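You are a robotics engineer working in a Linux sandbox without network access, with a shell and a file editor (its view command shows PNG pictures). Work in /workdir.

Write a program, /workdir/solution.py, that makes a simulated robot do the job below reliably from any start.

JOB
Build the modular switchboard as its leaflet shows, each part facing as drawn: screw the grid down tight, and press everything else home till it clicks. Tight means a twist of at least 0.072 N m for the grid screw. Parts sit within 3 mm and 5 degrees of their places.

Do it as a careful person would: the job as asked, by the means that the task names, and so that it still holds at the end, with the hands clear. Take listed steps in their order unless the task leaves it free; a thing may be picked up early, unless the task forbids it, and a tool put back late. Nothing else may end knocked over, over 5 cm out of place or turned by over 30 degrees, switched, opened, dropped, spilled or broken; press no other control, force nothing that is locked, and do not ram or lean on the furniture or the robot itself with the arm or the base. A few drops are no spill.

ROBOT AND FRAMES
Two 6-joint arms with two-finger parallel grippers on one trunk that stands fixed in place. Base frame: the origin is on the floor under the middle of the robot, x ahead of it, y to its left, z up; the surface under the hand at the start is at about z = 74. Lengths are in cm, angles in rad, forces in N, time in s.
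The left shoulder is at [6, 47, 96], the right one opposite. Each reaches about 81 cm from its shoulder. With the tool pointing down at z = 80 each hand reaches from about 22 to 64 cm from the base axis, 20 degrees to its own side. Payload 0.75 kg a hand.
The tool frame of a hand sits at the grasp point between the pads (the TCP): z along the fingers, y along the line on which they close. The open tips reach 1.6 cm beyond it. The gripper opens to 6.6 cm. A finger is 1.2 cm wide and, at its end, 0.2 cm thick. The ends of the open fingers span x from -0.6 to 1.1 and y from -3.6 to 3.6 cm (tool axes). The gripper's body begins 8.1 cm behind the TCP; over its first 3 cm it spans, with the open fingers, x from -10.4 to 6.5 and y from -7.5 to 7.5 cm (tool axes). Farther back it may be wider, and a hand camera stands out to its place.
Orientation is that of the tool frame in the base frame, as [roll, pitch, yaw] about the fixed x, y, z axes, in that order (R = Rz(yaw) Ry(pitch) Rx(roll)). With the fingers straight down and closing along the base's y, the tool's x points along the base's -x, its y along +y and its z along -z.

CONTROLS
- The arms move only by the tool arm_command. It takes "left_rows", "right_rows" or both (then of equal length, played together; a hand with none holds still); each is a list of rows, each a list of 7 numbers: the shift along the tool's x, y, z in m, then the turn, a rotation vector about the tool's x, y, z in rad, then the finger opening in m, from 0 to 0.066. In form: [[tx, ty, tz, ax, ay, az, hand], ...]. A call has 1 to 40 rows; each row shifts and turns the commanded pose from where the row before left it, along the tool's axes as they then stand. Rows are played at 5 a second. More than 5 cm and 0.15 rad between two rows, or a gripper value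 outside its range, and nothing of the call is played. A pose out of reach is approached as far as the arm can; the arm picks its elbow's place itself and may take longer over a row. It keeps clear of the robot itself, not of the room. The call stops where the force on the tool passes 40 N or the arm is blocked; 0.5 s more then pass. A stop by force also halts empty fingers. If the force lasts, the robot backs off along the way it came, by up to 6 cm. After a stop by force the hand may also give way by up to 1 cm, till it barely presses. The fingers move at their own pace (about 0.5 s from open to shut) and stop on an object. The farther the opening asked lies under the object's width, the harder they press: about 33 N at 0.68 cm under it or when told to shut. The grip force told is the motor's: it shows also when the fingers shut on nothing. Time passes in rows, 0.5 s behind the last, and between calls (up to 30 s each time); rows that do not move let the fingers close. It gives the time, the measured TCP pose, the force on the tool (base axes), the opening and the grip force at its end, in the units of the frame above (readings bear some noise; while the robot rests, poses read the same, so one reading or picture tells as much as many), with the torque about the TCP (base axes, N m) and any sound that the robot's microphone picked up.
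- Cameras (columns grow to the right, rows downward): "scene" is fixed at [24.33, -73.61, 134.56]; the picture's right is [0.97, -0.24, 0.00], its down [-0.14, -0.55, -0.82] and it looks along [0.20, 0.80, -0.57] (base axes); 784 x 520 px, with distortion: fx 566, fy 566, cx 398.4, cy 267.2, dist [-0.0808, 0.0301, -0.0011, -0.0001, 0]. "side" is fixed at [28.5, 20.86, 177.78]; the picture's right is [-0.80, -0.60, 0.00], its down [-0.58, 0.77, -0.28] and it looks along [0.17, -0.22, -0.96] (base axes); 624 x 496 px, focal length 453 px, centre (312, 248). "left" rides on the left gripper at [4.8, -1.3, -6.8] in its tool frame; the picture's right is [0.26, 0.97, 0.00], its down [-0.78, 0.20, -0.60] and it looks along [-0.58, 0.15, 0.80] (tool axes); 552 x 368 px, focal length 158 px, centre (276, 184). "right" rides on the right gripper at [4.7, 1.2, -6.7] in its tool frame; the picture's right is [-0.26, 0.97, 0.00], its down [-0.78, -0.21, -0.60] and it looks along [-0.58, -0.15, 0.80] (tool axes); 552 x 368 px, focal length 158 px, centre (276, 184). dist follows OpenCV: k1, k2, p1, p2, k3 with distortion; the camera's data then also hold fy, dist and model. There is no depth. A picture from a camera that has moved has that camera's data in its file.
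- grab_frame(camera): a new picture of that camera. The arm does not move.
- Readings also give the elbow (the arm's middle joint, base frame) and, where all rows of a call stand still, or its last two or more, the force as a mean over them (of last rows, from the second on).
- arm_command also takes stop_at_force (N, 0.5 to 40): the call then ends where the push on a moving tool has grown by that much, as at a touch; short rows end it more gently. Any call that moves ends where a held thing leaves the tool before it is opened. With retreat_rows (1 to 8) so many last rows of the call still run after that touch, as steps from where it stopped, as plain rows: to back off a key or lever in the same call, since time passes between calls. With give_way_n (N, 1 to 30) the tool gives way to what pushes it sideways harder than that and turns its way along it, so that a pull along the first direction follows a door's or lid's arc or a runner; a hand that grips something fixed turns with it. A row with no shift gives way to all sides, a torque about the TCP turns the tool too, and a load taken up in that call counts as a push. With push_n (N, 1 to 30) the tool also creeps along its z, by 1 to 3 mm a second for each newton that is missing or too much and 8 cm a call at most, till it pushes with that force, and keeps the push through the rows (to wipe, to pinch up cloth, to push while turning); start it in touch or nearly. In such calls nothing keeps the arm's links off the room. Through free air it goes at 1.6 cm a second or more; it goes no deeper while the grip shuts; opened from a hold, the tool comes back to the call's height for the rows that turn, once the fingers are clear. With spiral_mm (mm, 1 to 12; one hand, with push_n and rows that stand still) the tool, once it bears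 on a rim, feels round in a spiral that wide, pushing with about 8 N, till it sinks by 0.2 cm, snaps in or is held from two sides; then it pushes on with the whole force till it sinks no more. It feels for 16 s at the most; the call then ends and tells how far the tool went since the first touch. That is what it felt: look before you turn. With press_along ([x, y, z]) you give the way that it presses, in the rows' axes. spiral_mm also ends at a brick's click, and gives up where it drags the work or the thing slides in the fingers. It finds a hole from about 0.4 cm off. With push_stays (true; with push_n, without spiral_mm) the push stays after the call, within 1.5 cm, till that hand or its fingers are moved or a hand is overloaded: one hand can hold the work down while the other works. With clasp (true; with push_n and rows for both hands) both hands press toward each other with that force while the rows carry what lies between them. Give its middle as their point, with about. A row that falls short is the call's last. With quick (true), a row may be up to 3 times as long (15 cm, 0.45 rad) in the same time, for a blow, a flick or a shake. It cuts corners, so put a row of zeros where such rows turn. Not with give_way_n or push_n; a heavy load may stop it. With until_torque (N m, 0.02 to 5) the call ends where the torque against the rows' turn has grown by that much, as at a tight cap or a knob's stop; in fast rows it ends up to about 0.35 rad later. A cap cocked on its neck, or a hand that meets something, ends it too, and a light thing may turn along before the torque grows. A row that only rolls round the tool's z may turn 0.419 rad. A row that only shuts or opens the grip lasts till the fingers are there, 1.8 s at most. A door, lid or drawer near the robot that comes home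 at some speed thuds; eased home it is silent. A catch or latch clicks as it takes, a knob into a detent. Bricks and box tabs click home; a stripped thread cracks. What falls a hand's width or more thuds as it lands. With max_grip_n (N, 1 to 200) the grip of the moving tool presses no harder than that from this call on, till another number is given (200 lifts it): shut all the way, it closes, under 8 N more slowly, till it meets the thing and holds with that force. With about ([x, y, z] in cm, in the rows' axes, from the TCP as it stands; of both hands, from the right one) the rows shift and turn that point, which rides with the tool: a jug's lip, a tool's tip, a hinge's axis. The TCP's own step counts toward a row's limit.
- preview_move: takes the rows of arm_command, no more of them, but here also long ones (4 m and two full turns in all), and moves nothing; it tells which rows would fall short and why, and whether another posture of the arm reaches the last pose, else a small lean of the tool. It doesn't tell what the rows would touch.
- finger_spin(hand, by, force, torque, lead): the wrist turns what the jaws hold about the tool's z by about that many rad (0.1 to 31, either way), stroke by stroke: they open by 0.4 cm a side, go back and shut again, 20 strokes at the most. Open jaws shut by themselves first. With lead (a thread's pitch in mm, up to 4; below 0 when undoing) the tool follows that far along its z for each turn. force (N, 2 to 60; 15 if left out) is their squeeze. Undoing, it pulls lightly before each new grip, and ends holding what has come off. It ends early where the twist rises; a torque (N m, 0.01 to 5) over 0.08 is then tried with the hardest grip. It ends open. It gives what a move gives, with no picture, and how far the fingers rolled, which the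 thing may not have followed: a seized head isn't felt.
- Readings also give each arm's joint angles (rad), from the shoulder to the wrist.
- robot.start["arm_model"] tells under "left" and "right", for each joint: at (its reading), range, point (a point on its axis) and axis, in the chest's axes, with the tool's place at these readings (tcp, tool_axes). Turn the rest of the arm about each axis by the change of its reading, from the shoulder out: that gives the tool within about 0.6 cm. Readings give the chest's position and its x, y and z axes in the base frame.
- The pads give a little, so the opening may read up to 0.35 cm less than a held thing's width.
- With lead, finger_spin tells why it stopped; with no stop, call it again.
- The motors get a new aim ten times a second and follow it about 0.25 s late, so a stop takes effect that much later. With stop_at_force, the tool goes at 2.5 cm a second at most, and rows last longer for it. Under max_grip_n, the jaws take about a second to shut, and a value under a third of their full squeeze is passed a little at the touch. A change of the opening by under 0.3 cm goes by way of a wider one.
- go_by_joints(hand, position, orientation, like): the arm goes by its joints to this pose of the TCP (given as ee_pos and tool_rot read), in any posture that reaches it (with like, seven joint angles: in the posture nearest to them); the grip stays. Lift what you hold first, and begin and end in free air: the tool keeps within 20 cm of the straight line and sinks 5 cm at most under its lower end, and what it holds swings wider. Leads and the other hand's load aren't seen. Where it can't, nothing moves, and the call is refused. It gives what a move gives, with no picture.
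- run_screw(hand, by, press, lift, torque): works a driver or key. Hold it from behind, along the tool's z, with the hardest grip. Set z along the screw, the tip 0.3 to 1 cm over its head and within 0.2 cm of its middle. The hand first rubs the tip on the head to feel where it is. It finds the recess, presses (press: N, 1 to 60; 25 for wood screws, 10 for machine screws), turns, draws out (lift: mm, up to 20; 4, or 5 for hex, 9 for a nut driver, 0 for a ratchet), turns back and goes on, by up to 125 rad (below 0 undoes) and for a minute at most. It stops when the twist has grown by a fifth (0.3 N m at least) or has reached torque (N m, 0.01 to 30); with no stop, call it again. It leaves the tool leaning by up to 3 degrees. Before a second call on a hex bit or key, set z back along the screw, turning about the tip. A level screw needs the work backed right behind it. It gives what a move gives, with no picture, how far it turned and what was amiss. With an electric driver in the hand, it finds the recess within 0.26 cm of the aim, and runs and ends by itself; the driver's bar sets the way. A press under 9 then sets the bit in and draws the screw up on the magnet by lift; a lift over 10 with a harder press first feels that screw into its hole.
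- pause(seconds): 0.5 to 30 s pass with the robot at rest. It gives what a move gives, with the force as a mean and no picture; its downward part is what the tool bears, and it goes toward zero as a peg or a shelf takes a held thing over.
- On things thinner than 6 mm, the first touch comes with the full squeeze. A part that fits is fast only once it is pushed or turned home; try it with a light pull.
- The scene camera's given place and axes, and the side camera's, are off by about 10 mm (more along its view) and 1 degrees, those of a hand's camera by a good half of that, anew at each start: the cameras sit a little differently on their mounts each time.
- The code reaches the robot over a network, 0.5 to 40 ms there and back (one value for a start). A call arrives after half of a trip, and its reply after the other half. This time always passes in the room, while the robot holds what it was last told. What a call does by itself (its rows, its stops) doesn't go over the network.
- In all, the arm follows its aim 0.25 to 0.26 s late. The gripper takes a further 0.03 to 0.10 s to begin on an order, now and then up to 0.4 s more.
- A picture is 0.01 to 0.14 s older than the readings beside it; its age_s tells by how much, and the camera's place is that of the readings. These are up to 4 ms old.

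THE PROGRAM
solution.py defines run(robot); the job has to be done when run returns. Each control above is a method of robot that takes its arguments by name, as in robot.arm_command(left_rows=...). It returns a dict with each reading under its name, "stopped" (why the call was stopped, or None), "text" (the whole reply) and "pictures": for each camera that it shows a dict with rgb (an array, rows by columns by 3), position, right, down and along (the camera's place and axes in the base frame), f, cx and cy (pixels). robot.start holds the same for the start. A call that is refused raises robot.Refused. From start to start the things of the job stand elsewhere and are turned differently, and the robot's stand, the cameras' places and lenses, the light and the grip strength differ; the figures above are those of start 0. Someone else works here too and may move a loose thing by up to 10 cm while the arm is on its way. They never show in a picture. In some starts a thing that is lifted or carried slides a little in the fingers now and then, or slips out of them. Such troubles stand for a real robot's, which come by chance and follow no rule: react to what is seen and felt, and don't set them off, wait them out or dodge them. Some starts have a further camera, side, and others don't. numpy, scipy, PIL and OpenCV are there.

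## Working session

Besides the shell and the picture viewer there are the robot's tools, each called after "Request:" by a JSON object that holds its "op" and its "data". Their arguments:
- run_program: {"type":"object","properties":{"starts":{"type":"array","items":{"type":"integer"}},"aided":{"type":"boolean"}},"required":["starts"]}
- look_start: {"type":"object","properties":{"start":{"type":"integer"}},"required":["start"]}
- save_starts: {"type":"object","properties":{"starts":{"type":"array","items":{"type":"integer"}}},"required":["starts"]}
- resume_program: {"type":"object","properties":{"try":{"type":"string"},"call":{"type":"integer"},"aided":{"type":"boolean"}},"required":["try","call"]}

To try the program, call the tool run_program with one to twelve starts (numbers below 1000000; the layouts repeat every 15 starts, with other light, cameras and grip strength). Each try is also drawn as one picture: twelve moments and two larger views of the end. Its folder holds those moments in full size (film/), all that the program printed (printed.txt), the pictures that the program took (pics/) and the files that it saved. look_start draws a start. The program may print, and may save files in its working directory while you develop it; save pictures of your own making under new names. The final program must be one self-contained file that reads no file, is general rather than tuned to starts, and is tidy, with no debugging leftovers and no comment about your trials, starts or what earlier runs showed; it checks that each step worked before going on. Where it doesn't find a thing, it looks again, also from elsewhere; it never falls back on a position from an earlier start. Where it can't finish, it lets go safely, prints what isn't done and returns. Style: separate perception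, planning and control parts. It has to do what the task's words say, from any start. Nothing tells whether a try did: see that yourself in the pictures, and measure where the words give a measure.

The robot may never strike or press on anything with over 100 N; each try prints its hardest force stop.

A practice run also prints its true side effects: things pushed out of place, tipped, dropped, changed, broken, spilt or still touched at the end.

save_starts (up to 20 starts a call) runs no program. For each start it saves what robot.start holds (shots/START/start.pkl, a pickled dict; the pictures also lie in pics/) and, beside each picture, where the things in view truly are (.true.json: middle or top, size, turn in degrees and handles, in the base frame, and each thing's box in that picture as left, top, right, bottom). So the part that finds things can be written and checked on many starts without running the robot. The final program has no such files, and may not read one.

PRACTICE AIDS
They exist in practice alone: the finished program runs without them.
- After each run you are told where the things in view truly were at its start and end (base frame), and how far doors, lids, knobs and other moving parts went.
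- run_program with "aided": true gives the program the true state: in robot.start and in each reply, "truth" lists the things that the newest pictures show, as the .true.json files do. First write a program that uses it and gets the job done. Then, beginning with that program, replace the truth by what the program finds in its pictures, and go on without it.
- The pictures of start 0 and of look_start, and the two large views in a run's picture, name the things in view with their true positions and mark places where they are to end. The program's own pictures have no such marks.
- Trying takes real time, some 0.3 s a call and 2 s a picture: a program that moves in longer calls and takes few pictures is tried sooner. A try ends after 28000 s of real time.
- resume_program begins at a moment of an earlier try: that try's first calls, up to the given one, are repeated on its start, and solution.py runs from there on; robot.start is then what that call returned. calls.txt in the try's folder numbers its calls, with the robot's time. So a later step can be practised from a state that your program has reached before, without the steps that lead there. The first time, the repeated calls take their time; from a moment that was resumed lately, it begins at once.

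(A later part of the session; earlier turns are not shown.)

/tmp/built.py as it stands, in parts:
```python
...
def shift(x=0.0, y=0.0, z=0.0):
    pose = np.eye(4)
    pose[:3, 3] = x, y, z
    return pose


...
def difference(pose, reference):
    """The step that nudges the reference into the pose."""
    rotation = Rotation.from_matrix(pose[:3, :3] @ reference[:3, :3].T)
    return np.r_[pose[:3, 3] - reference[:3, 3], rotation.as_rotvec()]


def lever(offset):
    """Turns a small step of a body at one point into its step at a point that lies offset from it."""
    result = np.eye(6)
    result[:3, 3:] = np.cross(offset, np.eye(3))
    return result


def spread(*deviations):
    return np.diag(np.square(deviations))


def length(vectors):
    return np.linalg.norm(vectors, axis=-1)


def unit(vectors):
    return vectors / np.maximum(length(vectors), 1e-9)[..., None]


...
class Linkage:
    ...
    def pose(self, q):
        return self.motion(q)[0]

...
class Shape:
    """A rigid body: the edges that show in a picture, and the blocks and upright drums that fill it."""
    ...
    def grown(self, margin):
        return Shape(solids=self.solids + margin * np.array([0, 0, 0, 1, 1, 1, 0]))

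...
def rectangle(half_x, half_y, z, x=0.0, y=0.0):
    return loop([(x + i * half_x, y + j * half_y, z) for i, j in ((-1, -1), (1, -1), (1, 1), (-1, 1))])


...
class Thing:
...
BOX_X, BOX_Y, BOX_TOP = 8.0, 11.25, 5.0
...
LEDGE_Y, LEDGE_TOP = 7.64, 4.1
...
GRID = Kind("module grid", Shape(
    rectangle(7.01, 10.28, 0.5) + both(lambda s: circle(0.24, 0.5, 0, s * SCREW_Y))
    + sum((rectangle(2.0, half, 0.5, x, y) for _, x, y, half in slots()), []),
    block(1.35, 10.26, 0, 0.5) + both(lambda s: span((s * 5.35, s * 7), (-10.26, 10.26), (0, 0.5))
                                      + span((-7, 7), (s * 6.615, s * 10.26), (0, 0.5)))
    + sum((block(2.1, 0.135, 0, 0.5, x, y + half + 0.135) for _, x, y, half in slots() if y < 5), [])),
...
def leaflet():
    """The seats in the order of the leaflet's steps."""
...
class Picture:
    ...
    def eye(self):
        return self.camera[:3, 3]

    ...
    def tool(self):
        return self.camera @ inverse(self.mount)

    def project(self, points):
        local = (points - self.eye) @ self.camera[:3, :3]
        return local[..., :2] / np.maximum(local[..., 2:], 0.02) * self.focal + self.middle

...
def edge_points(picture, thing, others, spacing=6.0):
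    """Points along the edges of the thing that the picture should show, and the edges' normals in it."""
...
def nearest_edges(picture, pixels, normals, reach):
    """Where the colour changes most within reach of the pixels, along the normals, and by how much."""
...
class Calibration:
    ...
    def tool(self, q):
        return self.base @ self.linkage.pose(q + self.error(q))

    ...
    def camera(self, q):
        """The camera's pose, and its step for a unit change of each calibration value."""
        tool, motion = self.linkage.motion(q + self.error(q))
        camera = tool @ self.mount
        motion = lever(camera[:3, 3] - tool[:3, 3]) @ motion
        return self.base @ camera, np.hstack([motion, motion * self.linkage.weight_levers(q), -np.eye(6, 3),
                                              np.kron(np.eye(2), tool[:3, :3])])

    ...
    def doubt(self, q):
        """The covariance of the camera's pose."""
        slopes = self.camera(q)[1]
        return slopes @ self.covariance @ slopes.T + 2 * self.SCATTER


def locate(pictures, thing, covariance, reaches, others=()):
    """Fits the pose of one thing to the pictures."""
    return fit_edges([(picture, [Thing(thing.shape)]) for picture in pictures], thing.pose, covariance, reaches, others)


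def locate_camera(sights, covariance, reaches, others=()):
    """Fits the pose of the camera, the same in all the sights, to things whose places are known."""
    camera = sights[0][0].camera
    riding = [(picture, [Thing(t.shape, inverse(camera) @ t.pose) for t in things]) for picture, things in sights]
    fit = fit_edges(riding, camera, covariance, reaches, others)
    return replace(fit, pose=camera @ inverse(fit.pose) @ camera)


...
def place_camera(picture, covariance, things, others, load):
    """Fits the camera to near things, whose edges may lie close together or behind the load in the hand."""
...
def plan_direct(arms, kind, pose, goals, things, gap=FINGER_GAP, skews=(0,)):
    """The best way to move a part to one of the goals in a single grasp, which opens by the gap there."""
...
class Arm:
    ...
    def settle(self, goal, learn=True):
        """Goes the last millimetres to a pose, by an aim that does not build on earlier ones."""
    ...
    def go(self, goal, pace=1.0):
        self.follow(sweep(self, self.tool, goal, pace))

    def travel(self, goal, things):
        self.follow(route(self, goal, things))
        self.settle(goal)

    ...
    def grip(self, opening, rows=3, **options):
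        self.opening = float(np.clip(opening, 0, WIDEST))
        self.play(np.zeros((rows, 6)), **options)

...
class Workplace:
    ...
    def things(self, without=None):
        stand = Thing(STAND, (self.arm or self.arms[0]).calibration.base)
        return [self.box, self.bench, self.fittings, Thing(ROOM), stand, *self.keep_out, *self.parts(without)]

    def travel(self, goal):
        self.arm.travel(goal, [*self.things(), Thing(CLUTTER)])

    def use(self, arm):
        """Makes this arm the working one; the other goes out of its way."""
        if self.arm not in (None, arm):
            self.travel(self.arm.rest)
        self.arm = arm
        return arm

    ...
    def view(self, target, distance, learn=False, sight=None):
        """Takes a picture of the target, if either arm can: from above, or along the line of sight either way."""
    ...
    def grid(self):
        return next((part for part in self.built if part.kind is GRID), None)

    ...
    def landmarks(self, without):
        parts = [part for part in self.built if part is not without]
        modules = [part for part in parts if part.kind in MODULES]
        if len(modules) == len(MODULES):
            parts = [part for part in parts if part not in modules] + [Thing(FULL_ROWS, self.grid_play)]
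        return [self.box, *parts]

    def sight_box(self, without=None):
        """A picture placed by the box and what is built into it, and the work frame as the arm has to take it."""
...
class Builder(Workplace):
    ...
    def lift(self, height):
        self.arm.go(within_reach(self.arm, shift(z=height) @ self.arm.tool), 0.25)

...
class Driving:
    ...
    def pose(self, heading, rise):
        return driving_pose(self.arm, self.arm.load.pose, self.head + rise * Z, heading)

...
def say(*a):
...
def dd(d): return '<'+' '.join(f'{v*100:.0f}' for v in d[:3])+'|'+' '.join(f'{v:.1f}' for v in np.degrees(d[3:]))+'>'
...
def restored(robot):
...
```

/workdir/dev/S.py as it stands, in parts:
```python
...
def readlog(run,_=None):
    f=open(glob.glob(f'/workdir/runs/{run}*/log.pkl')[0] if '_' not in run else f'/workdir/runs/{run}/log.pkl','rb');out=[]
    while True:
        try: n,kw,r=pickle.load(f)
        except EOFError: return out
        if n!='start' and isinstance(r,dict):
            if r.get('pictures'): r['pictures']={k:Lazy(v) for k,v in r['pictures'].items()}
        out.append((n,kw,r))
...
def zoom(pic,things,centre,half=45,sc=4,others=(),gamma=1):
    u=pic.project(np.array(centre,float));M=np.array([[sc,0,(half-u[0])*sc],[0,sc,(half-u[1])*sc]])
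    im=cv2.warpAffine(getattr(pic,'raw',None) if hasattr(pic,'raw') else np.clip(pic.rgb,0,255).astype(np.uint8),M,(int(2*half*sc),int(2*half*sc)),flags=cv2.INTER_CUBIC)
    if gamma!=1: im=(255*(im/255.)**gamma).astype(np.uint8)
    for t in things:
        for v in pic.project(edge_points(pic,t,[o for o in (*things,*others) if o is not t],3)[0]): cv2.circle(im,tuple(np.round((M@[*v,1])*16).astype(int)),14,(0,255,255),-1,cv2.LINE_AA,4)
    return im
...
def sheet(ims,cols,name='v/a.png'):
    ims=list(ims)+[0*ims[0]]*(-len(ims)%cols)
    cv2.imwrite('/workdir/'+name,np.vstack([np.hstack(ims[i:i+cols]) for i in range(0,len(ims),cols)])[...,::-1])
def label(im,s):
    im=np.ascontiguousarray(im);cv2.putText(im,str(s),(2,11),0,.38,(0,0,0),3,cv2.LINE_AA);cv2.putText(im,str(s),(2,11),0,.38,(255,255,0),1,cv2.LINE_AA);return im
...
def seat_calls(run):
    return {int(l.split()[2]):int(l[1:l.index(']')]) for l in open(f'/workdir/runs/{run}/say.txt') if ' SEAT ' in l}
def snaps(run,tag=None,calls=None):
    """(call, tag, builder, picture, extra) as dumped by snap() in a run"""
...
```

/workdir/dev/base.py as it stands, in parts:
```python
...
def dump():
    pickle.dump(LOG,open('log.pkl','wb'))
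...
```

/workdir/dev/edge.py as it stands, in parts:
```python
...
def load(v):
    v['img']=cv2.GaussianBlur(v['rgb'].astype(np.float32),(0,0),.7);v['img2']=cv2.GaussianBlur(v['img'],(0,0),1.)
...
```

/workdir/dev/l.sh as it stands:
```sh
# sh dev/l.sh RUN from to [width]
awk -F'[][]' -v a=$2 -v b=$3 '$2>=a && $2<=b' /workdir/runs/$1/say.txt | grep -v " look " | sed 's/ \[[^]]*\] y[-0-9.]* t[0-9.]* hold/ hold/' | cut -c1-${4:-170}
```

```bash
cd /workdir && cat > /tmp/a.py <<'E'
from dev.S import *
for n in (45,50,52,54,57,59):
    run=f'057_start{n}';sc=seat_calls(run);o=np.r_[BOXES[n%15]];LG=readlog(run)
    print(n)
    if n==45: print({t['name'] for t in LG[0][2]['truth']})
    for k in (4,5,6,8,14,19,20,99):
        if k not in sc and k<99: continue
        j=sc.get(k,len(LG)-1)
        while not(isinstance(LG[j][2],dict) and LG[j][2].get('truth')): j-=1
        T=LG[j][2]['truth']
        print('  ',k,*[f"{t['name'][:9]}{np.round((np.array(t['centre'][:2])-o)*10).astype(int)}{t['yaw'] if t['size'][0]>10 else ''}".replace('  ',' ') for t in T if (t['size'][0]>10 or 'screw' in t['name']) and length(np.array(t['centre'][:2])-o)<10])
E
python3 - < /tmp/a.py; sh dev/l.sh 057_start45 1560 1730 130 | grep -v confirm | head -50
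```

```text
45
{'fan regulator', 'green earth bar', 'blue neutral bar', 'cream blank module', 'socket module', 'red power switch', 'grey bell push', 'grid screw', 'amber indicator module', 'white cover plate', 'white rocker switch', 'grey module grid'}
   4 grey modu[2 0]-90.0
   5 grey modu[0 1]-91.0 grid scre[ -1 -90]
   6 grey modu[-1 2]-90.0 grid scre[-1 91] grid scre[ -1 -89]
   8 grey modu[-1 2]-90.0 grid scre[-1 91] grid scre[ -1 -89]
   14 grey modu[1 0]-90.0 grid scre[ 1 -91]
   19 grey modu[2 0]-90.0 grid scre[ 1 89] grid scre[ 1 -91]
   99 grey modu[2 0]-90.0 grid scre[ 1 89] grid scre[ 1 -91] white cov[ 8 -6]-90.0
50
   4 grey modu[2 0]-90.0 wooden wa[1 1]-90.0
   5 grey modu[0 0]-90.0 grid scre[ -1 -91]
   6 grey modu[0 2]-90.0 grid scre[-1 91]
   8 grey modu[0 2]-90.0 grid scre[-1 91]
   14 grey modu[0 1]-90.0 grid scre[ 0 91] grid scre[ -1 -89]
   19 grey modu[0 1]-90.0 grid scre[ 0 91] grid scre[ -1 -89]
   99 grey modu[0 1]-90.0 grid scre[ -1 -89]
52
   4 grey modu[0 0]-90.0
   5 grey modu[0 0]-91.0 grid scre[ -2 -90]
   6 grey modu[0 1]-90.0 grid scre[-1 91]
   8 grey modu[-1 1]-90.0 grid scre[-1 91]
   14 grey modu[0 1]-90.0 grid scre[-1 91] grid scre[ -1 -89]
   19 grey modu[0 0]-90.0 grid scre[ -1 -90]
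   20 grey modu[1 0]-90.0 grid scre[ 1 -90] white cov[0 0]-90.0
   99 grey modu[1 0]-90.0 white cov[1 0]-90.0
54
   4 grey modu[ 0 -1]-90.0
   5 grey modu[1 1]-89.0 grid scre[ 2 -89]
   6 grey modu[0 2]-90.0 grid scre[-1 91] grid scre[ -1 -89]
   8 grey modu[0 2]-90.0 grid scre[ 0 91] grid scre[ -1 -89]
   14 grey modu[2 2]-90.0 grid scre[ 1 91] grid scre[ 1 -89]
   19 grey modu[2 1]-90.0 grid scre[ 1 91] grid scre[ 1 -89]
   20 grey modu[2 1]-90.0 grid scre[ 1 91] grid scre[ 1 -89] white cov[1 1]90.0
   99 grey modu[2 1]-90.0 grid scre[ 1 90] grid scre[ 1 -90] white cov[2 0]90.0
57
   4 grey modu[1 1]-90.0
   5 grey modu[-1 1]-91.0 grid scre[ -1 -90]
   6 grey modu[-2 2]-90.0 grid scre[ 0 -89] grid scre[-1 91]
   8 grey modu[-2 2]-90.0 grid scre[ 0 -89] grid scre[-1 91]
   14 grey modu[-1 1]-90.0 grid scre[ 0 -90] grid scre[-1 90]
   19 grey modu[-1 1]-90.0 grid scre[ 1 -90] grid scre[ 0 90]
   20 grey modu[0 1]-90.0 grid scre[ 1 -90] grid scre[ 0 90] white cov[0 0]-90.0
   99 grey modu[0 1]-90.0 grid scre[ 1 -90] grid scre[ 0 90] white cov[0 0]-90.0
59
   4 grey modu[1 1]-90.0
   5 grey modu[0 0]-90.0 grid scre[ -1 -91]
   6 grey modu[0 2]-90.0 grid scre[-1 91] grid scre[ -1 -89]
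   8 grey modu[0 1]-90.0 grid scre[ 0 91] grid scre[ -1 -89]
   14 grey modu[0 1]-90.0 grid scre[ 0 90] grid scre[ -1 -90]
   19 grey modu[1 1]-91.0 grid scre[ 1 91] grid scre[ 0 -89]
   20 grey modu[1 1]-91.0 grid scre[ 1 91] grid scre[ 0 -89] white cov[0 1]-91.0
   99 grey modu[1 1]-91.0 grid scre[ 1 91] grid scre[ 0 -89] white cov[0 1]-91.0
[1560] align 2.62 0.42 <-3 11 167|0.2 0.1 -0.0> box 376 417 hold 63 67 <0 0 -0|-0.0 0.0 -0.0> 0.03
[1565] align 2.62 0.09 <9 4 6|0.2 -0.2 -0.1> box 395 441 hold 62 67 <-0 1 -1|-0.1 -0.1 0.1> 0.02
[1570] align 2.62 0.03 <-3 -2 -7|-0.0 0.1 0.0> box 399 443 hold 64 67 <0 -0 -0|0.0 -0.1 0.0> 0.02
[1571] lower 1.5 <-5 1 154|0.1 0.1 0.0> [1.3 2. 1.9]
[1572] lower 0.1 <-5 7 21|0.1 -0.0 0.1> [2.2 2.1 1.9]
[1573] ! w 4.4 heard: snap
[1573] push <1 11 -10|0.4 -0.2 0.0> [1.3 0.9 12.1]
[1577] offset [(48, 48), (30, 48), (26, 51), (24, 52), (15, 56), (17, 66)] <-1 -2 7|0.5 0.0 0.0>
[1577] SEAT 19 fit the cover plate call 1576 t 2355.7
[1577] PLAN cover plate [11.57 27.05 2.16] y0.2 t0.1 left 10.5 True tool [11.57 27.44 4.07] y-89.7 t36.0 [0.04 0.46 7.53] y-90.2 t
[1582] bearing 226 247 [0.22 0.03 5.13] y-0.2 t0.4
[1590] at <-8 -1 -3|-0.2 0.2 -0.1> [1.2 -0.3 -2.1]
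[1593] held 83 94 <0 -2 -1|-0.1 0.0 0.1> w 1.96
[1596] align 1.9 0.15 <-15 13 -8|0.4 -0.2 0.0> box 107 143 hold 86 94 <0 -1 -1|-0.0 -0.0 0.0> -0.05
[1597] align 1.32 0.14 <-7 12 55|0.4 -0.3 -0.0> box 107 142 hold 86 94 <1 0 -0|0.0 0.0 0.0> -0.05
[1602] align 1.32 0.15 <-5 -11 3|-0.1 -0.2 -0.2> box 89 118 hold 89 94 <0 0 -1|-0.0 -0.0 -0.0> -0.05
[1607] align 1.32 0.11 <-4 8 -6|0.0 0.2 0.1> box 84 99 hold 83 94 <0 -0 0|0.0 -0.0 -0.0> -0.05
[1612] lower 0.57 <-9 -8 86|-0.1 0.2 -0.0> [-2.8 3.2 3.5]
[1614] align 1.32 0.14 <-14 -12 20|1.0 -0.1 0.0> box 110 125 hold 85 92 <2 -0 -1|-0.2 1.2 -0.0> -0.05
[1619] align 1.32 0.04 <4 -2 11|-0.1 0.2 -0.0> box 86 103 hold 87 93 <1 0 -0|0.0 0.0 -0.0> -0.04
[1620] lower 0.57 <4 -6 90|-0.3 -0.2 -0.2> [0.8 -0.3 3.4]
[1623] offset [(103, 134), (114, 133), (118, 133)] <-2 -2 71|3.4 -0.3 0.0>
[1630] press 2.5 <2 21 1|-0.2 -0.1 0.2> [1.5 -2. 2.4]
[1633] offset [(93, 122), (105, 123), (115, 123)] <6 -2 63|2.8 0.1 -0.1>
[1640] press 2.5 <-29 12 8|-0.2 0.5 -0.5> [-7.8 5.5 3.1]
[1643] offset [(85, 125), (115, 126), (115, 126)] <-3 -1 64|2.7 -0.0 0.3>
[1650] press 2.5 <2 -7 5|-0.4 0.3 0.8> [-4. 2.9 3.8]
[1653] offset [(86, 130), (117, 129), (110, 128)] <5 1 64|2.9 0.1 0.1>
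[1660] press 2.5 <-6 9 -12|-0.2 0.2 -0.7> [-7.6 5.8 5.1]
[1663] offset [(74, 124), (88, 125), (113, 123)] <6 1 65|3.0 0.1 -0.0>
[1663] FAILURE the cover plate does not sit in its place
[1664] PLAN cover plate [0.1 0.08 5.65] y-0.2 t3.0 left 13.86 True tool [0.1 0.49 7.54] y-90.1 t39.0 [0.04 0.58 7.49] y-90.2 t42.0
[1667] bearing 87 92 [0.31 0.15 5.11] y-0.2 t0.5
[1675] at <20 -6 31|-0.5 -0.2 0.3> [0.2 -0.5 3.9]
[1678] held 91 98 <1 -2 0|-0.1 0.3 -0.0> w 1.96
[1681] align 1.9 0.21 <-19 -4 -10|0.2 -0.4 0.1> box 164 187 hold 87 98 <-0 -1 0|0.0 0.0 0.1> 0.29
[1683] align 1.9 0.08 <-7 -4 1|0.2 -0.1 -0.1> box 162 189 hold 89 98 <-0 -0 0|0.0 0.0 0.0> 0.29
[1684] align 1.32 0.14 <4 2 56|0.2 -0.1 -0.1> box 161 189 hold 92 98 <-0 1 0|0.0 0.0 -0.0> 0.29
[1689] align 1.32 0.27 <4 21 -10|0.2 -0.3 0.4> box 84 89 hold 87 97 <-0 -1 0|-0.1 -0.0 -0.0> 0.29
[1691] align 1.32 0.15 <7 -14 13|-0.0 0.1 -0.0> box 118 136 hold 88 97 <-0 -0 0|0.0 0.0 0.0> 0.29
[1696] lower 0.57 <6 -7 96|-0.2 -0.4 -0.2> [-4.4 3.1 6.4]
[1698] align 1.32 0.41 <-34 2 -8|0.1 -0.3 -0.4> box 93 111 hold 91 97 <0 -0 -0|-0.0 0.2 0.0> 0.29
[1700] align 1.32 0.29 <29 -15 22|0.2 -0.3 -0.0> box 136 150 hold 90 97 <-0 -0 0|0.0 0.0 0.0> 0.29
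[1705] align 1.32 0.25 <-4 24 -20|-0.0 -0.1 -0.0> box 79 90 hold 86 97 <-0 0 0|-0.0 -0.2 -0.0> 0.29
[1710] lower 0.57 <38 -20 92|-0.3 -0.7 0.2> [1.6 -1. 1.8]
[1713] offset [(76, 146), (75, 146), (68, 141)] <-5 2 34|-0.0 1.7 -0.0>
[1714] offset [(72, 147), (76, 148), (62, 142)] <-5 1 29|0.3 1.3 0.2>
[1721] press 10 <17 -24 73|-0.9 -0.6 0.3> [-7.2 7.3 11.9]
[1724] offset [(70, 138), (55, 137), (81, 133)] <-3 -1 82|-0.0 -3.0 0.0>
[1724] LAST FAILURE the cover plate does not sit in its place
```

```bash
cd /workdir && cat > /tmp/a.py <<'E'
from dev.S import *
for n,j in ((45,1633),(54,1275),(59,10000),(52,10000)):
    run=f'057_start{n}';o=np.r_[BOXES[n%15],75.2];LG=readlog(run);j=min(j,len(LG)-1)
    while not(isinstance(LG[j][2],dict) and LG[j][2].get('truth')): j-=1
    T=LG[j][2]['truth'];S=leaflet();out=[]
    for t in T:
        c=np.array(t['centre'])-o
        if length(c[:2])<10 and 'bar' not in t['name']:
            s=min(S[2:],key=lambda s:length(s.pose[:2,3]-c[:2]))
            out.append(f"{t['name'][:8]}{np.round((c[:2]-s.pose[:2,3])*100).astype(int)}{t['yaw']%180-90:.0f} z{c[2]:.1f} t{t['tilt']};")
    print(n,*out)
ims=[]
for i,t,J,p,x in snaps('057_start45','box',range(1578,1665)):
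    if len(ims)<2 or i>1660: ims.append(label(zoom(p,[],(0,0,5.5),half=110,sc=2.4),i))
sheet(ims[:1]+ims[-1:],2)
E
python3 - < /tmp/a.py
```

```text
45 grey mod[10  0]0 z4.3 t0; grid scr[ 10 -10]83 z4.1 t0; grid scr[ 10 -10]3 z4.1 t0; amber in[15 -3]0 z4.2 t1; white ro[15  3]0 z4.2 t0; white ro[15 -2]0 z4.2 t0; white ro[15 -2]0 z4.2 t0; fan regu[15  0]-1 z4.7 t0; red powe[15 -3]0 z4.2 t0; socket m[15  5]-1 z4.2 t0; cream bl[15  2]0 z4.2 t1; white ro[15  2]0 z4.2 t0; grey bel[15  3]0 z4.2 t0; white co[ 20 -20]0 z5.9 t3;
54 grey mod[20 10]0 z4.3 t0; grid scr[10 10]-34 z4.1 t0; grid scr[10 10]-72 z4.1 t0; amber in[25 18]0 z4.2 t1; white ro[15 12]0 z4.2 t0; white ro[25 17]0 z4.2 t0; white ro[25 12]0 z4.2 t0; fan regu[25 10]0 z4.7 t0; red powe[15 18]0 z4.2 t0; socket m[15 15]0 z4.2 t0; cream bl[25 12]0 z4.2 t0; white ro[15 18]0 z4.2 t0; grey bel[25 12]0 z4.2 t0; white co[10 10]0 z5.4 t0;
59 grey mod[10 10]-1 z4.3 t0; grid scr[10 10]23 z4.1 t0; grid scr[ 0 10]-56 z4.1 t0; amber in[15  8]-1 z4.2 t0; white ro[ 5 12]-1 z4.2 t0; white ro[15  8]-1 z4.2 t0; white ro[15 12]0 z4.2 t0; fan regu[ 5 10]-1 z4.7 t0; red powe[15 17]-1 z4.2 t0; socket m[15 15]-1 z4.2 t0; cream bl[15 12]-1 z4.2 t1; white ro[ 5 17]-1 z4.2 t0; grey bel[ 5 12]-1 z4.2 t0; white co[ 0 10]-1 z5.4 t0;
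52 grey mod[10  0]0 z4.3 t0; amber in[15 -2]0 z4.2 t1; white ro[15  2]0 z4.2 t0; white ro[15 -2]0 z4.2 t0; white ro[ 5 -3]0 z4.2 t0; fan regu[5 0]0 z4.7 t0; red powe[15 -2]0 z4.2 t0; socket m[15  5]0 z4.2 t0; cream bl[15  3]0 z4.2 t0; white ro[15  3]0 z4.2 t0; grey bel[5 3]0 z4.2 t0; white co[10  0]0 z5.4 t0; black re[5 0]-68 z6.6 t0;
```

View /workdir/v/a.png

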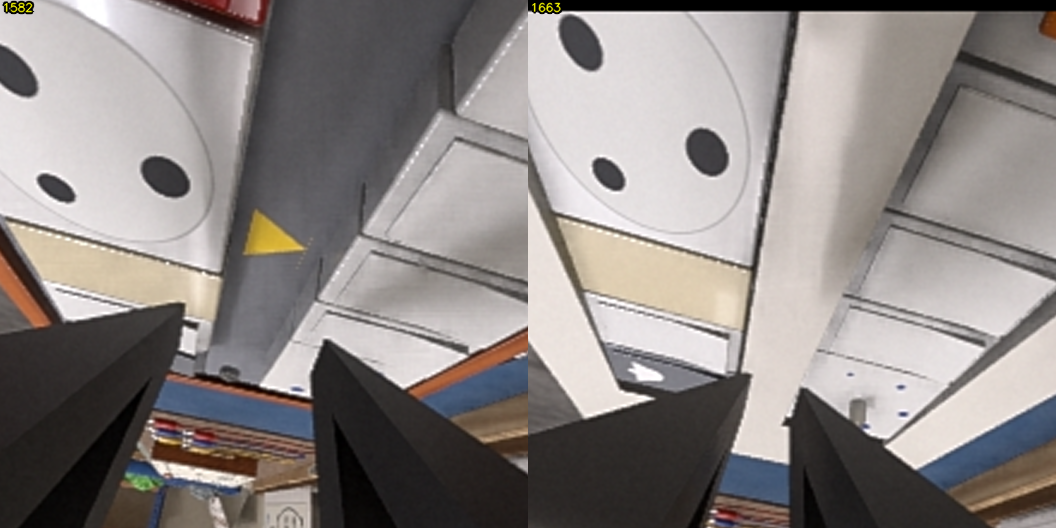

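```bash
cd /workdir && grep SEAT runs/057_start57/say.txt | sed -n '5,10p' | cut -c1-80; sh dev/l.sh 057_start57 330 640 150 | grep -E "stroke|proud" | cut -c1-130; cat dev/build.py | head -40
cat > dev/x_grid.py <<'E'
def measure(J):
    p,frame=J.sight_box();about=lever(p.eye-BOX_TOP*Z);others=[q for q in J.built if q is not J.grid]
    for it in range(3):
        f=locate_camera([(p,[J.box])],about@spread(.1,.1,.001,.0001,.0001,.01)@about.T,(3,2,2),J.built);p.camera=f.pose
        J.grid.pose=locate([p],J.grid,spread(.1,.1,*[1e-3]*3,.01),(3,2,2),[J.box]+others).pose
    R=J.arm.robot
    say('grid',dd(difference(J.grid.pose,J.seats[2].pose)),'box in arm',dd(difference(frame,shift())),J.arm.force,[(t['name'][:6],t['centre'][:2]) for t in R.truth if 'grid' in t['name']])
    return frame
def experiment(robot):
    J=restored(robot);grid=J.grid
    for d in (13,16): J.view([0,0,5],d);measure(J)
    carry=plan_direct(J.arms,GRID,grid.pose,[grid.pose],J.things(grid));arm=J.use(carry.arm);arm.opening=carry.opening
    J.travel(shift(z=2.5)@grid.pose@carry.take);frame=measure(J)
    goal=frame@grid.pose@carry.take;arm.go(goal,.2);arm.settle(goal);measure(J)
    arm.grip(0,5);measure(J);t0=arm.tool
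    for way in (-Y,X,Y,-X):
        for s in (.2,.4,.7,1.0,0):
            arm.settle(shift(*s*way)@t0,learn=False);say(s*way,dd(difference(arm.tool,t0)));measure(J)
    arm.grip(carry.opening);J.lift(2.5);measure(J)
E
python3 dev/build.py dev/x_grid.py "state='057_start57/state6.pkl'"
```

```text
[255] SEAT 4 fit the grid screw call 254 t 373.3
[437] SEAT 5 fit the grid screw call 437 t 598.6
[646] SEAT 6 tighten a grid screw call 646 t 940.4
[789] SEAT 7 tighten a grid screw call 789 t 1143.4
[977] SEAT 8 put the screwdriver back call 977 t 1411.2
[993] SEAT 9 fit the amber indicator call 992 t 1445.3
[335] stroke [-0.13 -0.38 0.8 ] 0 False w 0.0 11.0 0.0 [(-150.0, 80.0)]
[346] stroke [-0.03 -0.26 0.65] 0 False w 0.0 11.2 0.01 [(156.0, 80.1)]
[357] stroke [-0.03 0.04 0.02] 5.19 False w 0.81 -3.3 -0.02 [(-114.0, 80.5)]
[368] stroke [0.31 -0.08 0.65] 0 False w 0.0 7.3 0.0 [(-118.0, 79.8)]
[376] stroke [-0.05 -0. -0.01] 5.19 False w 0.78 6.8 -0.02 [(-57.0, 79.7)]
[384] stroke [0.08 0.06 -0.02] 5.19 False w 0.78 5.0 0.1 [(7.0, 79.6)]
[392] stroke [0.05 0.03 0.03] 5.2 False w 0.81 8.1 0.03 [(70.0, 79.6)]
[400] stroke [-0. 0. 0.01] 5.19 False w 0.78 9.0 0.03 [(136.0, 79.5)]
[408] stroke [-0.02 -0.02 0.01] 5.19 False w 0.78 5.1 0.09 [(-156.0, 79.4)]
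[416] stroke [0.01 0.08 -0.02] 5.2 False w 0.78 5.6 0.03 [(-94.0, 79.4)]
[424] stroke [-0.01 0.01 0.03] 5.19 False w 0.75 7.8 0.05 [(-32.0, 79.3)]
[435] proud 0.0 [0.14 -0.09 0.08]
[571] stroke [0.1 0.05 -0.01] 5.19 False w 0.78 5.4 0.0 [(-31.0, 79.3), (-125.0, 79.7)]
[580] stroke [-0.01 -0.05 -0.02] 5.2 False w 0.78 -0.7 -0.01 [(-31.0, 79.3), (-62.0, 79.8)]
[588] stroke [0.01 0.04 0.03] 5.19 False w 0.78 4.1 0.01 [(-31.0, 79.3), (2.0, 79.6)]
[596] stroke [0.03 -0. 0.04] 5.19 False w 0.78 3.5 0.04 [(-31.0, 79.3), (68.0, 79.5)]
[604] stroke [-0.03 -0.02 -0.01] 5.2 False w 0.78 6.7 0.01 [(-31.0, 79.3), (132.0, 79.4)]
[612] stroke [-0.06 0.01 -0.03] 5.19 False w 0.78 6.3 0.0 [(-31.0, 79.3), (-166.0, 79.4)]
[620] stroke [-0.02 -0.06 0.01] 5.2 False w 0.78 4.6 -0.03 [(-31.0, 79.3), (-104.0, 79.3)]
[628] stroke [-0. 0.1 0. ] 5.19 False w 0.0 -0.2 -0.01 [(-31.0, 79.3), (146.0, 79.3)]
[636] stroke [0.03 0.05 0.05] 3.13 True w 0.7 -0.3 -0.17 [(-31.0, 79.3), (131.0, 79.3)]
import sys,glob,re
def build(extra=None,final=False):
    parts=[open(f).read().rstrip('\n')+'\n' for f in sorted(glob.glob('/workdir/src/[a-z]_*.py'))]
    s='\n\n'.join(parts)
    if final: s=''.join(l.replace('  #final','') for l in s.splitlines(True) if '#dbg' not in l)
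    else:
        s=''.join(l for l in s.splitlines(True) if '#final' not in l)
        s+='\n\n'+open('/workdir/dev/harness.py').read()
        for e in extra or []: s+='\n\n'+(f'OPT.update({e})' if '=' in e else open(e).read())
    return s
if __name__=='__main__':
    a=sys.argv[1:]
    s=build(final=True) if a==['final'] else build(a)
    compile(s,'solution.py','exec');open('/workdir/solution.py','w').write(s);print(len(s.splitlines()),'lines')
2732 lines
```

Request:
{"op": "resume_program", "data": {"try": "057_start57", "call": 646, "aided": true}}

```text
start 57: the program ran to its end; ended at 982 s after 59 calls; force stops 0; side effects: none; picture: runs/058_start57/film.png
truly, at the start (base frame, cm): grey module grid middle [36.2, 39.0, 77.6], turned -90.0 degrees; blue neutral bar middle [52.2, -8.5, 75.9], turned -90.0 degrees; green earth bar middle [57.2, -8.5, 75.9], turned -90.0 degrees; grid screw middle [47.1, -9.9, 76.1], turned 86.0 degrees; grid screw middle [38.6, -28.3, 76.1], turned 46.0 degrees; amber indicator module middle [39.2, -22.6, 76.9], turned 93.0 degrees; white rocker switch middle [26.4, 5.7, 75.7], turned -9.0 degrees; white rocker switch middle [40.0, -17.4, 76.9], turned -90.0 degrees; white rocker switch middle [30.9, -22.8, 76.9], turned -63.0 degrees; fan regulator middle [48.5, -19.7, 77.4], turned -122.0 degrees; red power switch middle [32.5, -17.4, 76.9], turned -90.0 degrees; socket module middle [32.0, -10.4, 76.9], turned 53.0 degrees; cream blank module middle [28.6, -3.5, 76.9], turned 44.0 degrees; white rocker switch middle [40.2, -9.4, 76.9], turned -89.0 degrees; grey bell push middle [43.7, -5.0, 76.9], turned 71.0 degrees; white cover plate middle [51.8, 39.0, 77.7], turned -90.0 degrees
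truly, at the end (base frame, cm): grey module grid middle [40.0, 12.2, 79.5], turned -90.0 degrees; blue neutral bar middle [43.1, 12.1, 76.5], turned -90.0 degrees; green earth bar middle [37.1, 12.1, 76.5], turned -89.0 degrees; grid screw middle [40.1, 3.1, 79.3], turned -31.0 degrees; amber indicator module middle [39.2, -22.6, 76.9], turned 93.0 degrees; white rocker switch middle [26.4, 5.7, 75.7], turned -9.0 degrees; white rocker switch middle [40.0, -17.4, 76.9], turned -90.0 degrees; white rocker switch middle [30.9, -22.8, 76.9], turned -63.0 degrees; fan regulator middle [48.5, -19.7, 77.4], turned -122.0 degrees; red power switch middle [32.5, -17.4, 76.9], turned -90.0 degrees; socket module middle [32.0, -10.4, 76.9], turned 53.0 degrees; cream blank module middle [28.6, -3.5, 76.9], turned 44.0 degrees; white rocker switch middle [40.2, -9.4, 76.9], turned -89.0 degrees; grey bell push middle [43.7, -5.0, 76.9], turned 71.0 degrees; white cover plate middle [51.8, 39.0, 77.7], turned -90.0 degrees; black regulator knob middle [55.7, -24.5, 75.9], turned 90.0 degrees
```

```bash
cd /workdir; ls runs | tail -1; sed "s/'grey m', //; s/'grid s', //g" runs/058*/say.txt | cut -c1-170
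```

```text
058_start57
[3] look left 0.73 153 159 <7 -6 7|-0.2 0.2 -0.1>
[4] grid <-6 10 0|-0.1 0.1 -0.1> box in arm <-3 10 2|0.4 -0.8 0.3> [-3.1 4.5 0.3] [([40.0, 12.2]), ([40.2, 3.1]), ([40.1, 21.1])]
[7] look left 0.76 148 150 <7 -5 7|-0.2 0.2 -0.2>
[8] grid <-7 8 0|-0.1 0.1 -0.0> box in arm <-4 11 -2|0.4 -0.4 0.4> [1.8 0.3 -3.9] [([40.0, 12.2]), ([40.2, 3.1]), ([40.1, 21.1])]
[11] grid <-7 8 0|-0.1 0.0 -0.1> box in arm <-3 14 1|0.3 -0.4 0.4> [-3.1 2.6 -1. ] [([40.0, 12.2]), ([40.2, 3.1]), ([40.1, 21.1])]
[14] grid <-7 4 0|-0.1 0.0 -0.3> box in arm <-5 18 0|0.2 -0.3 0.5> [2.6 -3.1 -2.7] [([40.0, 12.2]), ([40.2, 3.1]), ([40.1, 21.1])]
[16] grid <-6 8 0|-0.1 -0.0 -0.3> box in arm <-14 14 1|0.2 -0.1 0.4> [3.3 -3.2 -1.4] [([40.0, 12.2]), ([40.1, 3.1]), ([40.1, 21.1])]
[17] [-0. -0.2 -0. ] <2 1 -2|0.2 -0.0 0.0>
[18] grid <-7 5 0|-0.1 -0.1 -0.3> box in arm <-11 18 -0|0.2 -0.2 0.4> [-4.9 6. 2.9] [([40.0, 12.2]), ([40.1, 3.1]), ([40.1, 21.1])]
[19] [-0. -0.4 -0. ] <3 0 -3|0.4 0.3 0.1>
[20] grid <-7 9 0|-0.1 -0.1 -0.3> box in arm <-10 16 -1|0.3 -0.2 0.6> [-7.1 8.2 3.8] [([40.0, 12.2]), ([40.1, 3.1]), ([40.1, 21.1])]
[21] [-0. -0.7 -0. ] <17 -16 -3|0.4 0.4 0.3>
[22] grid <-7 5 0|-0.1 -0.1 -0.3> box in arm <3 1 0|0.2 -0.3 0.6> [-8.5 10. 6. ] [([40.1, 12.0]), ([40.2, 2.9]), ([40.2, 20.9])]
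[23] [-0. -1. -0.] <20 -19 -4|0.9 0.9 0.3>
[24] grid <-7 3 0|-0.1 -0.1 -0.2> box in arm <5 4 -0|0.2 -0.2 0.7> [-11.8 14.3 8. ] [([40.1, 12.0]), ([40.2, 2.9]), ([40.2, 20.9])]
[25] [-0. -0. -0.] <7 -7 -5|-0.2 -0.2 0.4>
[26] grid <-5 8 0|-0.1 -0.1 -0.1> box in arm <-6 9 -1|0.3 -0.2 0.7> [7.1 -7.6 -0.6] [([40.0, 12.1]), ([40.2, 3.0]), ([40.1, 21.0])]
[27] [0.2 0. 0. ] <5 -1 -2|0.1 0.1 0.1>
[28] grid <-6 3 0|-0.1 -0.1 -0.1> box in arm <-10 17 2|0.3 -0.2 0.4> [-6. 4.4 0.1] [([40.0, 12.2]), ([40.1, 3.1]), ([40.1, 21.1])]
[29] [0.4 0. 0. ] <7 -2 -3|0.3 0.4 0.1>
[30] grid <-5 9 0|-0.0 -0.2 -0.0> box in arm <-9 14 1|0.3 -0.1 0.4> [-7.9 7.7 4.3] [([40.0, 12.2]), ([40.1, 3.1]), ([40.1, 21.1])]
[31] [0.7 0. 0. ] <28 -11 -6|0.4 0.6 -0.2>
[32] grid <-6 4 0|-0.0 -0.2 -0.1> box in arm <11 6 -1|0.2 -0.1 0.1> [-9.9 8. 3.7] [([40.2, 12.1]), ([40.3, 3.0]), ([40.3, 21.0])]
[33] [1. 0. 0.] <30 -13 -6|0.7 0.8 -0.2>
[34] grid <-5 1 0|-0.0 -0.2 -0.1> box in arm <14 10 -1|0.2 -0.2 0.2> [-10.9 8.8 5.9] [([40.2, 12.1]), ([40.3, 3.0]), ([40.3, 21.0])]
[35] [0. 0. 0.] <13 -1 -5|-0.3 -0.2 0.2>
[36] grid <-5 0 0|-0.0 -0.2 -0.0> box in arm <-2 24 1|0.2 -0.1 0.4> [7.4 -6.6 0.6] [([40.1, 12.2]), ([40.2, 3.1]), ([40.1, 21.1])]
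[37] [0. 0.2 0. ] <5 3 -5|-0.3 -0.3 -0.1>
[38] grid <-5 -1 0|-0.0 -0.2 -0.0> box in arm <-10 28 1|0.2 -0.1 0.1> [ 9.2 -10.3 -0.3] [([40.0, 12.2]), ([40.1, 3.1]), ([40.1, 21.1])]
[39] [0. 0.4 0. ] <4 4 -4|-0.3 -0.3 -0.2>
[40] grid <-6 -3 0|-0.0 -0.2 -0.1> box in arm <-11 30 2|0.1 -0.2 -0.1> [8.9 -9.7 -2.6] [([40.0, 12.2]), ([40.1, 3.1]), ([40.1, 21.1])]
[41] [0. 0.7 0. ] <0 5 -1|-0.8 -0.6 -0.4>
[42] grid <-6 -4 0|-0.0 -0.2 -0.0> box in arm <-13 31 4|0.0 -0.3 -0.1> [10.6 -12.7 0.3] [([40.0, 12.2]), ([40.1, 3.1]), ([40.1, 21.1])]
[43] [0. 1. 0.] <-3 6 3|-1.0 -0.8 -0.4>
[44] grid <-7 -3 0|-0.0 -0.2 -0.1> box in arm <-13 32 8|0.0 -0.6 -0.1> [11.1 -13.8 -2.4] [([40.0, 12.2]), ([40.1, 3.1]), ([40.1, 21.1])]
[45] [0. 0. 0.] <1 3 -4|0.0 -0.1 -0.3>
[46] grid <-7 -1 0|-0.0 -0.2 -0.1> box in arm <-13 30 0|0.1 -0.1 0.1> [-3.6 4.1 -0.4] [([40.0, 12.2]), ([40.1, 3.1]), ([40.1, 21.1])]
[47] [-0.2 -0. -0. ] <-1 3 -5|0.1 -0.1 -0.3>
[48] grid <-7 -2 0|-0.0 -0.2 -0.0> box in arm <-15 29 -1|0.1 -0.1 0.1> [8.9 -8.1 0. ] [([40.0, 12.2]), ([40.1, 3.1]), ([40.1, 21.1])]
[49] [-0.4 -0. -0. ] <-2 4 -4|-0.3 -0.3 -0.1>
[50] grid <-7 -3 0|-0.0 -0.2 -0.1> box in arm <-16 29 0|0.1 -0.1 0.1> [11. -8.2 0.9] [([40.0, 12.2]), ([40.1, 3.1]), ([40.1, 21.1])]
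[51] [-0.7 -0. -0. ] <-4 6 -1|-0.5 -0.6 -0.1>
[52] grid <-8 -4 0|-0.0 -0.2 -0.1> box in arm <-16 32 2|0.2 -0.2 0.1> [12. -8.9 -1.7] [([40.0, 12.2]), ([40.1, 3.1]), ([40.1, 21.1])]
[53] [-1. -0. -0.] <-4 8 0|-0.7 -0.9 -0.0>
[54] grid <-8 -7 0|-0.0 -0.2 -0.1> box in arm <-13 9 0|0.4 -0.4 0.2> [14.7 -11.2 -5.6] [([40.0, 12.2]), ([40.1, 3.1]), ([40.1, 21.1])]
[55] [-0. -0. -0.] <5 5 -3|0.2 -0.0 0.0>
[56] grid <-8 -4 0|0.0 -0.2 -0.1> box in arm <-8 35 0|0.1 -0.1 0.1> [-4.6 4.6 0. ] [([40.0, 12.2]), ([40.1, 3.1]), ([40.1, 21.1])]
[59] grid <-7 -0 0|0.1 -0.2 0.2> box in arm <-9 25 1|0.0 -0.2 0.2> [0.1 -1.3 -3. ] [([40.0, 12.2]), ([40.1, 3.1]), ([40.1, 21.1])]
[59] END clock 981.9 real 62.01 cpu 8.15 MB 142
```

```bash
cd /workdir && cat > /tmp/a.py <<'E'
from dev.S import *
ims=[]
for i,t,J,p,x in snaps('058_start57','box',(4,)):
    about=lever(p.eye-BOX_TOP*Z);doubt=J.arm.calibration.doubt(p.joints)+about@spread(.15,.15,0,0,0,.01)@about.T
    p.camera=place_camera(p,doubt,J.landmarks(x),[],None).pose;print(p.eye)
    ims+=[zoom(p,[],(0,0,5),half=185,sc=2.8)]
sheet(ims,1)
E
python3 - < /tmp/a.py
```

```text
[ 1.1  -2.32 17.73]
```

View /workdir/v/a.png

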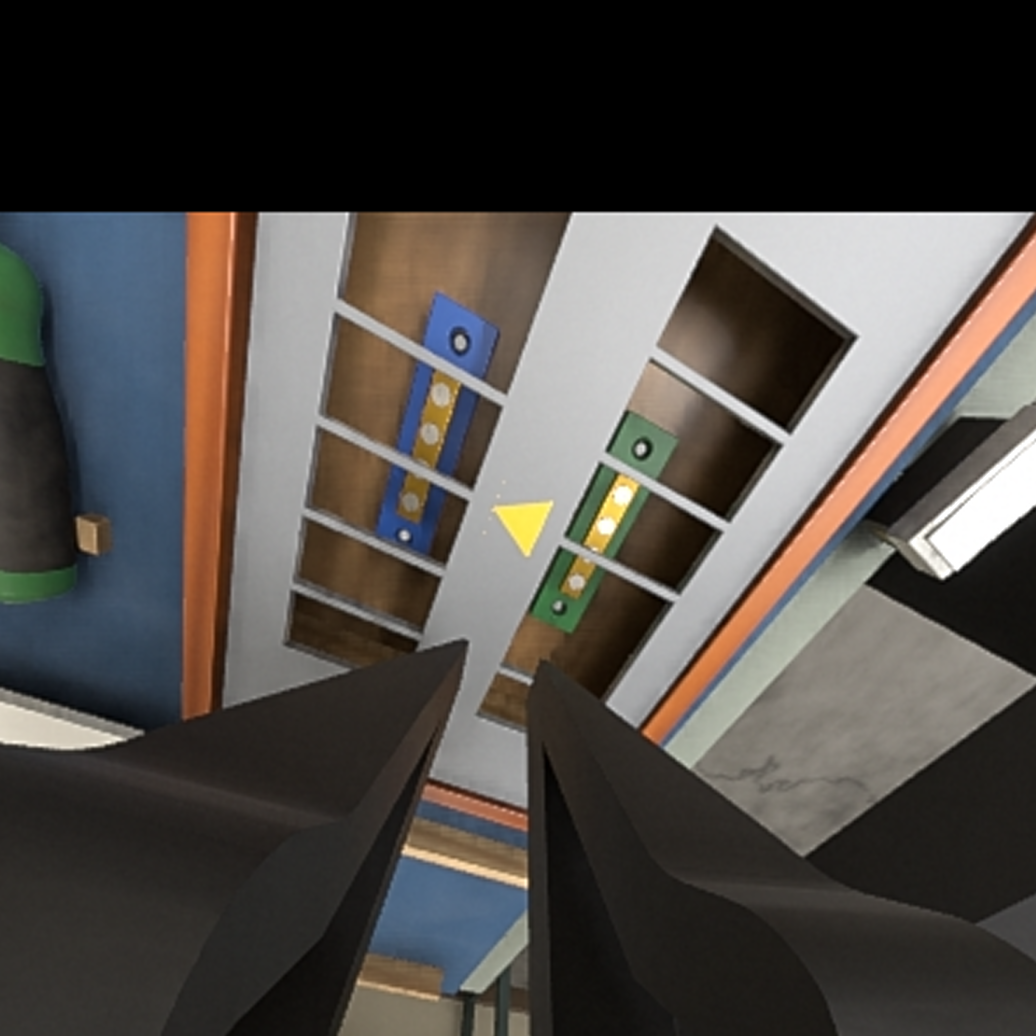

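```bash
cd /workdir && cat > /tmp/a.py <<'E'
from dev.S import *
from scipy.optimize import least_squares
SL=Shape(GRID.shape.edges[28:],GRID.shape.solids);RIM=Shape(rectangle(BOX_X,BOX_Y,BOX_TOP))
O=[];runs=(45,50,52,54,57,59)
for ri,n in enumerate(runs):
    run=f'057_start{n}';sc=seat_calls(run);last=None
    for i,t,J,p,x in snaps(run,'box',range(sc[7],sc[15])):
        if last is not None and length(p.eye-last)<1: continue
        last=p.eye.copy()
        about=lever(p.eye-BOX_TOP*Z);doubt=J.arm.calibration.doubt(p.joints)+about@spread(.15,.15,0,0,0,.01)@about.T
        p.camera=place_camera(p,doubt,J.landmarks(x),[],J.arm.load).pose
        others=[q for q in J.built if q is not J.grid]+([Thing(J.arm.load.shape.grown(.2),p.tool@J.arm.load.pose)] if J.arm.load else [])
        f=locate_camera([(p,[Thing(SL,shift(z=LEDGE_TOP))])],doubt,(4,3,2,2),others+[J.box]);p.camera=f.pose
        if f.share<.8 or f.found<80: continue
        pts,nr=edge_points(p,Thing(RIM),others);px,st=nearest_edges(p,p.project(pts),nr,3)
        rays=unit(np.c_[(px-p.middle)/p.focal,np.ones(len(px))]@p.camera[:3,:3].T)
        for q,ray,s in zip(pts,rays,st):
            a=0 if abs(abs(q[0])-BOX_X)<1e-6 else 1;sg=np.sign(q[a])
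            if s>12 and length(q-p.eye)<22 and sg*ray[a]>0.02: O.append((ri,a,sg,q[1-a],*p.eye,*ray,length(q-p.eye),i))
O=np.array(O);pickle.dump(O,open('/tmp/O.pkl','wb'));print(len(O))
ri,a=O[:,0].astype(int),O[:,1].astype(int);sg,al=O[:,2],O[:,3];k=np.arange(len(O));e=O[:,4:7];r=O[:,7:10]
def res(v,fix=None):
    X0,Y0,Z0,R=v[:4];d=v[4:].reshape(-1,3)[ri]
    if fix is not None: R=fix
    c=np.where(a==0,X0,Y0)-R+sg*(d[k,a]+np.where(a==0,-al,al)*d[:,2]/10)
    w=unit(np.c_[sg*r[k,a],r[:,2]]);n=np.c_[-w[:,1],w[:,0]]
    return (c-sg*e[k,a])*n[:,0]+(Z0-R-e[:,2])*n[:,1]+R
for fix in (0,None):
    s=least_squares(res,np.r_[8,11.25,5,.1,np.zeros(18)],loss='cauchy',f_scale=.02,args=(fix,));print(s.x[:4].round(3).tolist(),np.median(abs(s.fun)));print((s.x[4:].reshape(-1,3)*100).round().tolist())
    th=np.degrees(np.arctan2(sg*r[k,a],-r[:,2]))
    for A in (0,1):
        for S in(-1,1): print(A,S,[(lo,int(m.sum()),int(round(100*np.median(s.fun[m])))) for lo in range(0,80,10) for m in [(a==A)&(sg==S)&(th>lo)&(th<lo+10)] if m.sum()>10])
E
python3 - < /tmp/a.py
```

```text
1510
[7.979, 11.241, 4.987, 1.418] 0.010730845803425648
[[-3.0, -4.0, 1.0], [-6.0, -5.0, -2.0], [-4.0, 4.0, 2.0], [-8.0, -4.0, -1.0], [6.0, -9.0, -1.0], [-3.0, -6.0, 0.0]]
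0 -1 [(40, 313, 0), (50, 202, 0)]
0 1 [(10, 125, -1), (20, 87, -1), (30, 264, 1), (40, 62, 0), (50, 27, -1)]
1 -1 [(30, 36, 0), (40, 20, 1), (50, 12, 1), (60, 24, 0)]
1 1 [(0, 19, 1), (20, 23, -2), (30, 85, 0), (40, 108, 0), (50, 48, 1), (60, 40, 0)]
[8.001, 11.26, 5.026, 0.109] 0.010281010378274669
[[-3.0, -4.0, 1.0], [-6.0, -5.0, -2.0], [-4.0, 4.0, 2.0], [-8.0, -4.0, -0.0], [6.0, -9.0, -1.0], [-3.0, -6.0, 1.0]]
0 -1 [(40, 313, 0), (50, 202, 0)]
0 1 [(10, 125, -1), (20, 87, -1), (30, 264, 0), (40, 62, 0), (50, 27, -1)]
1 -1 [(30, 36, 0), (40, 20, 1), (50, 12, 1), (60, 24, 0)]
1 1 [(0, 19, 1), (20, 23, -2), (30, 85, -1), (40, 108, 0), (50, 48, 1), (60, 40, 0)]
```

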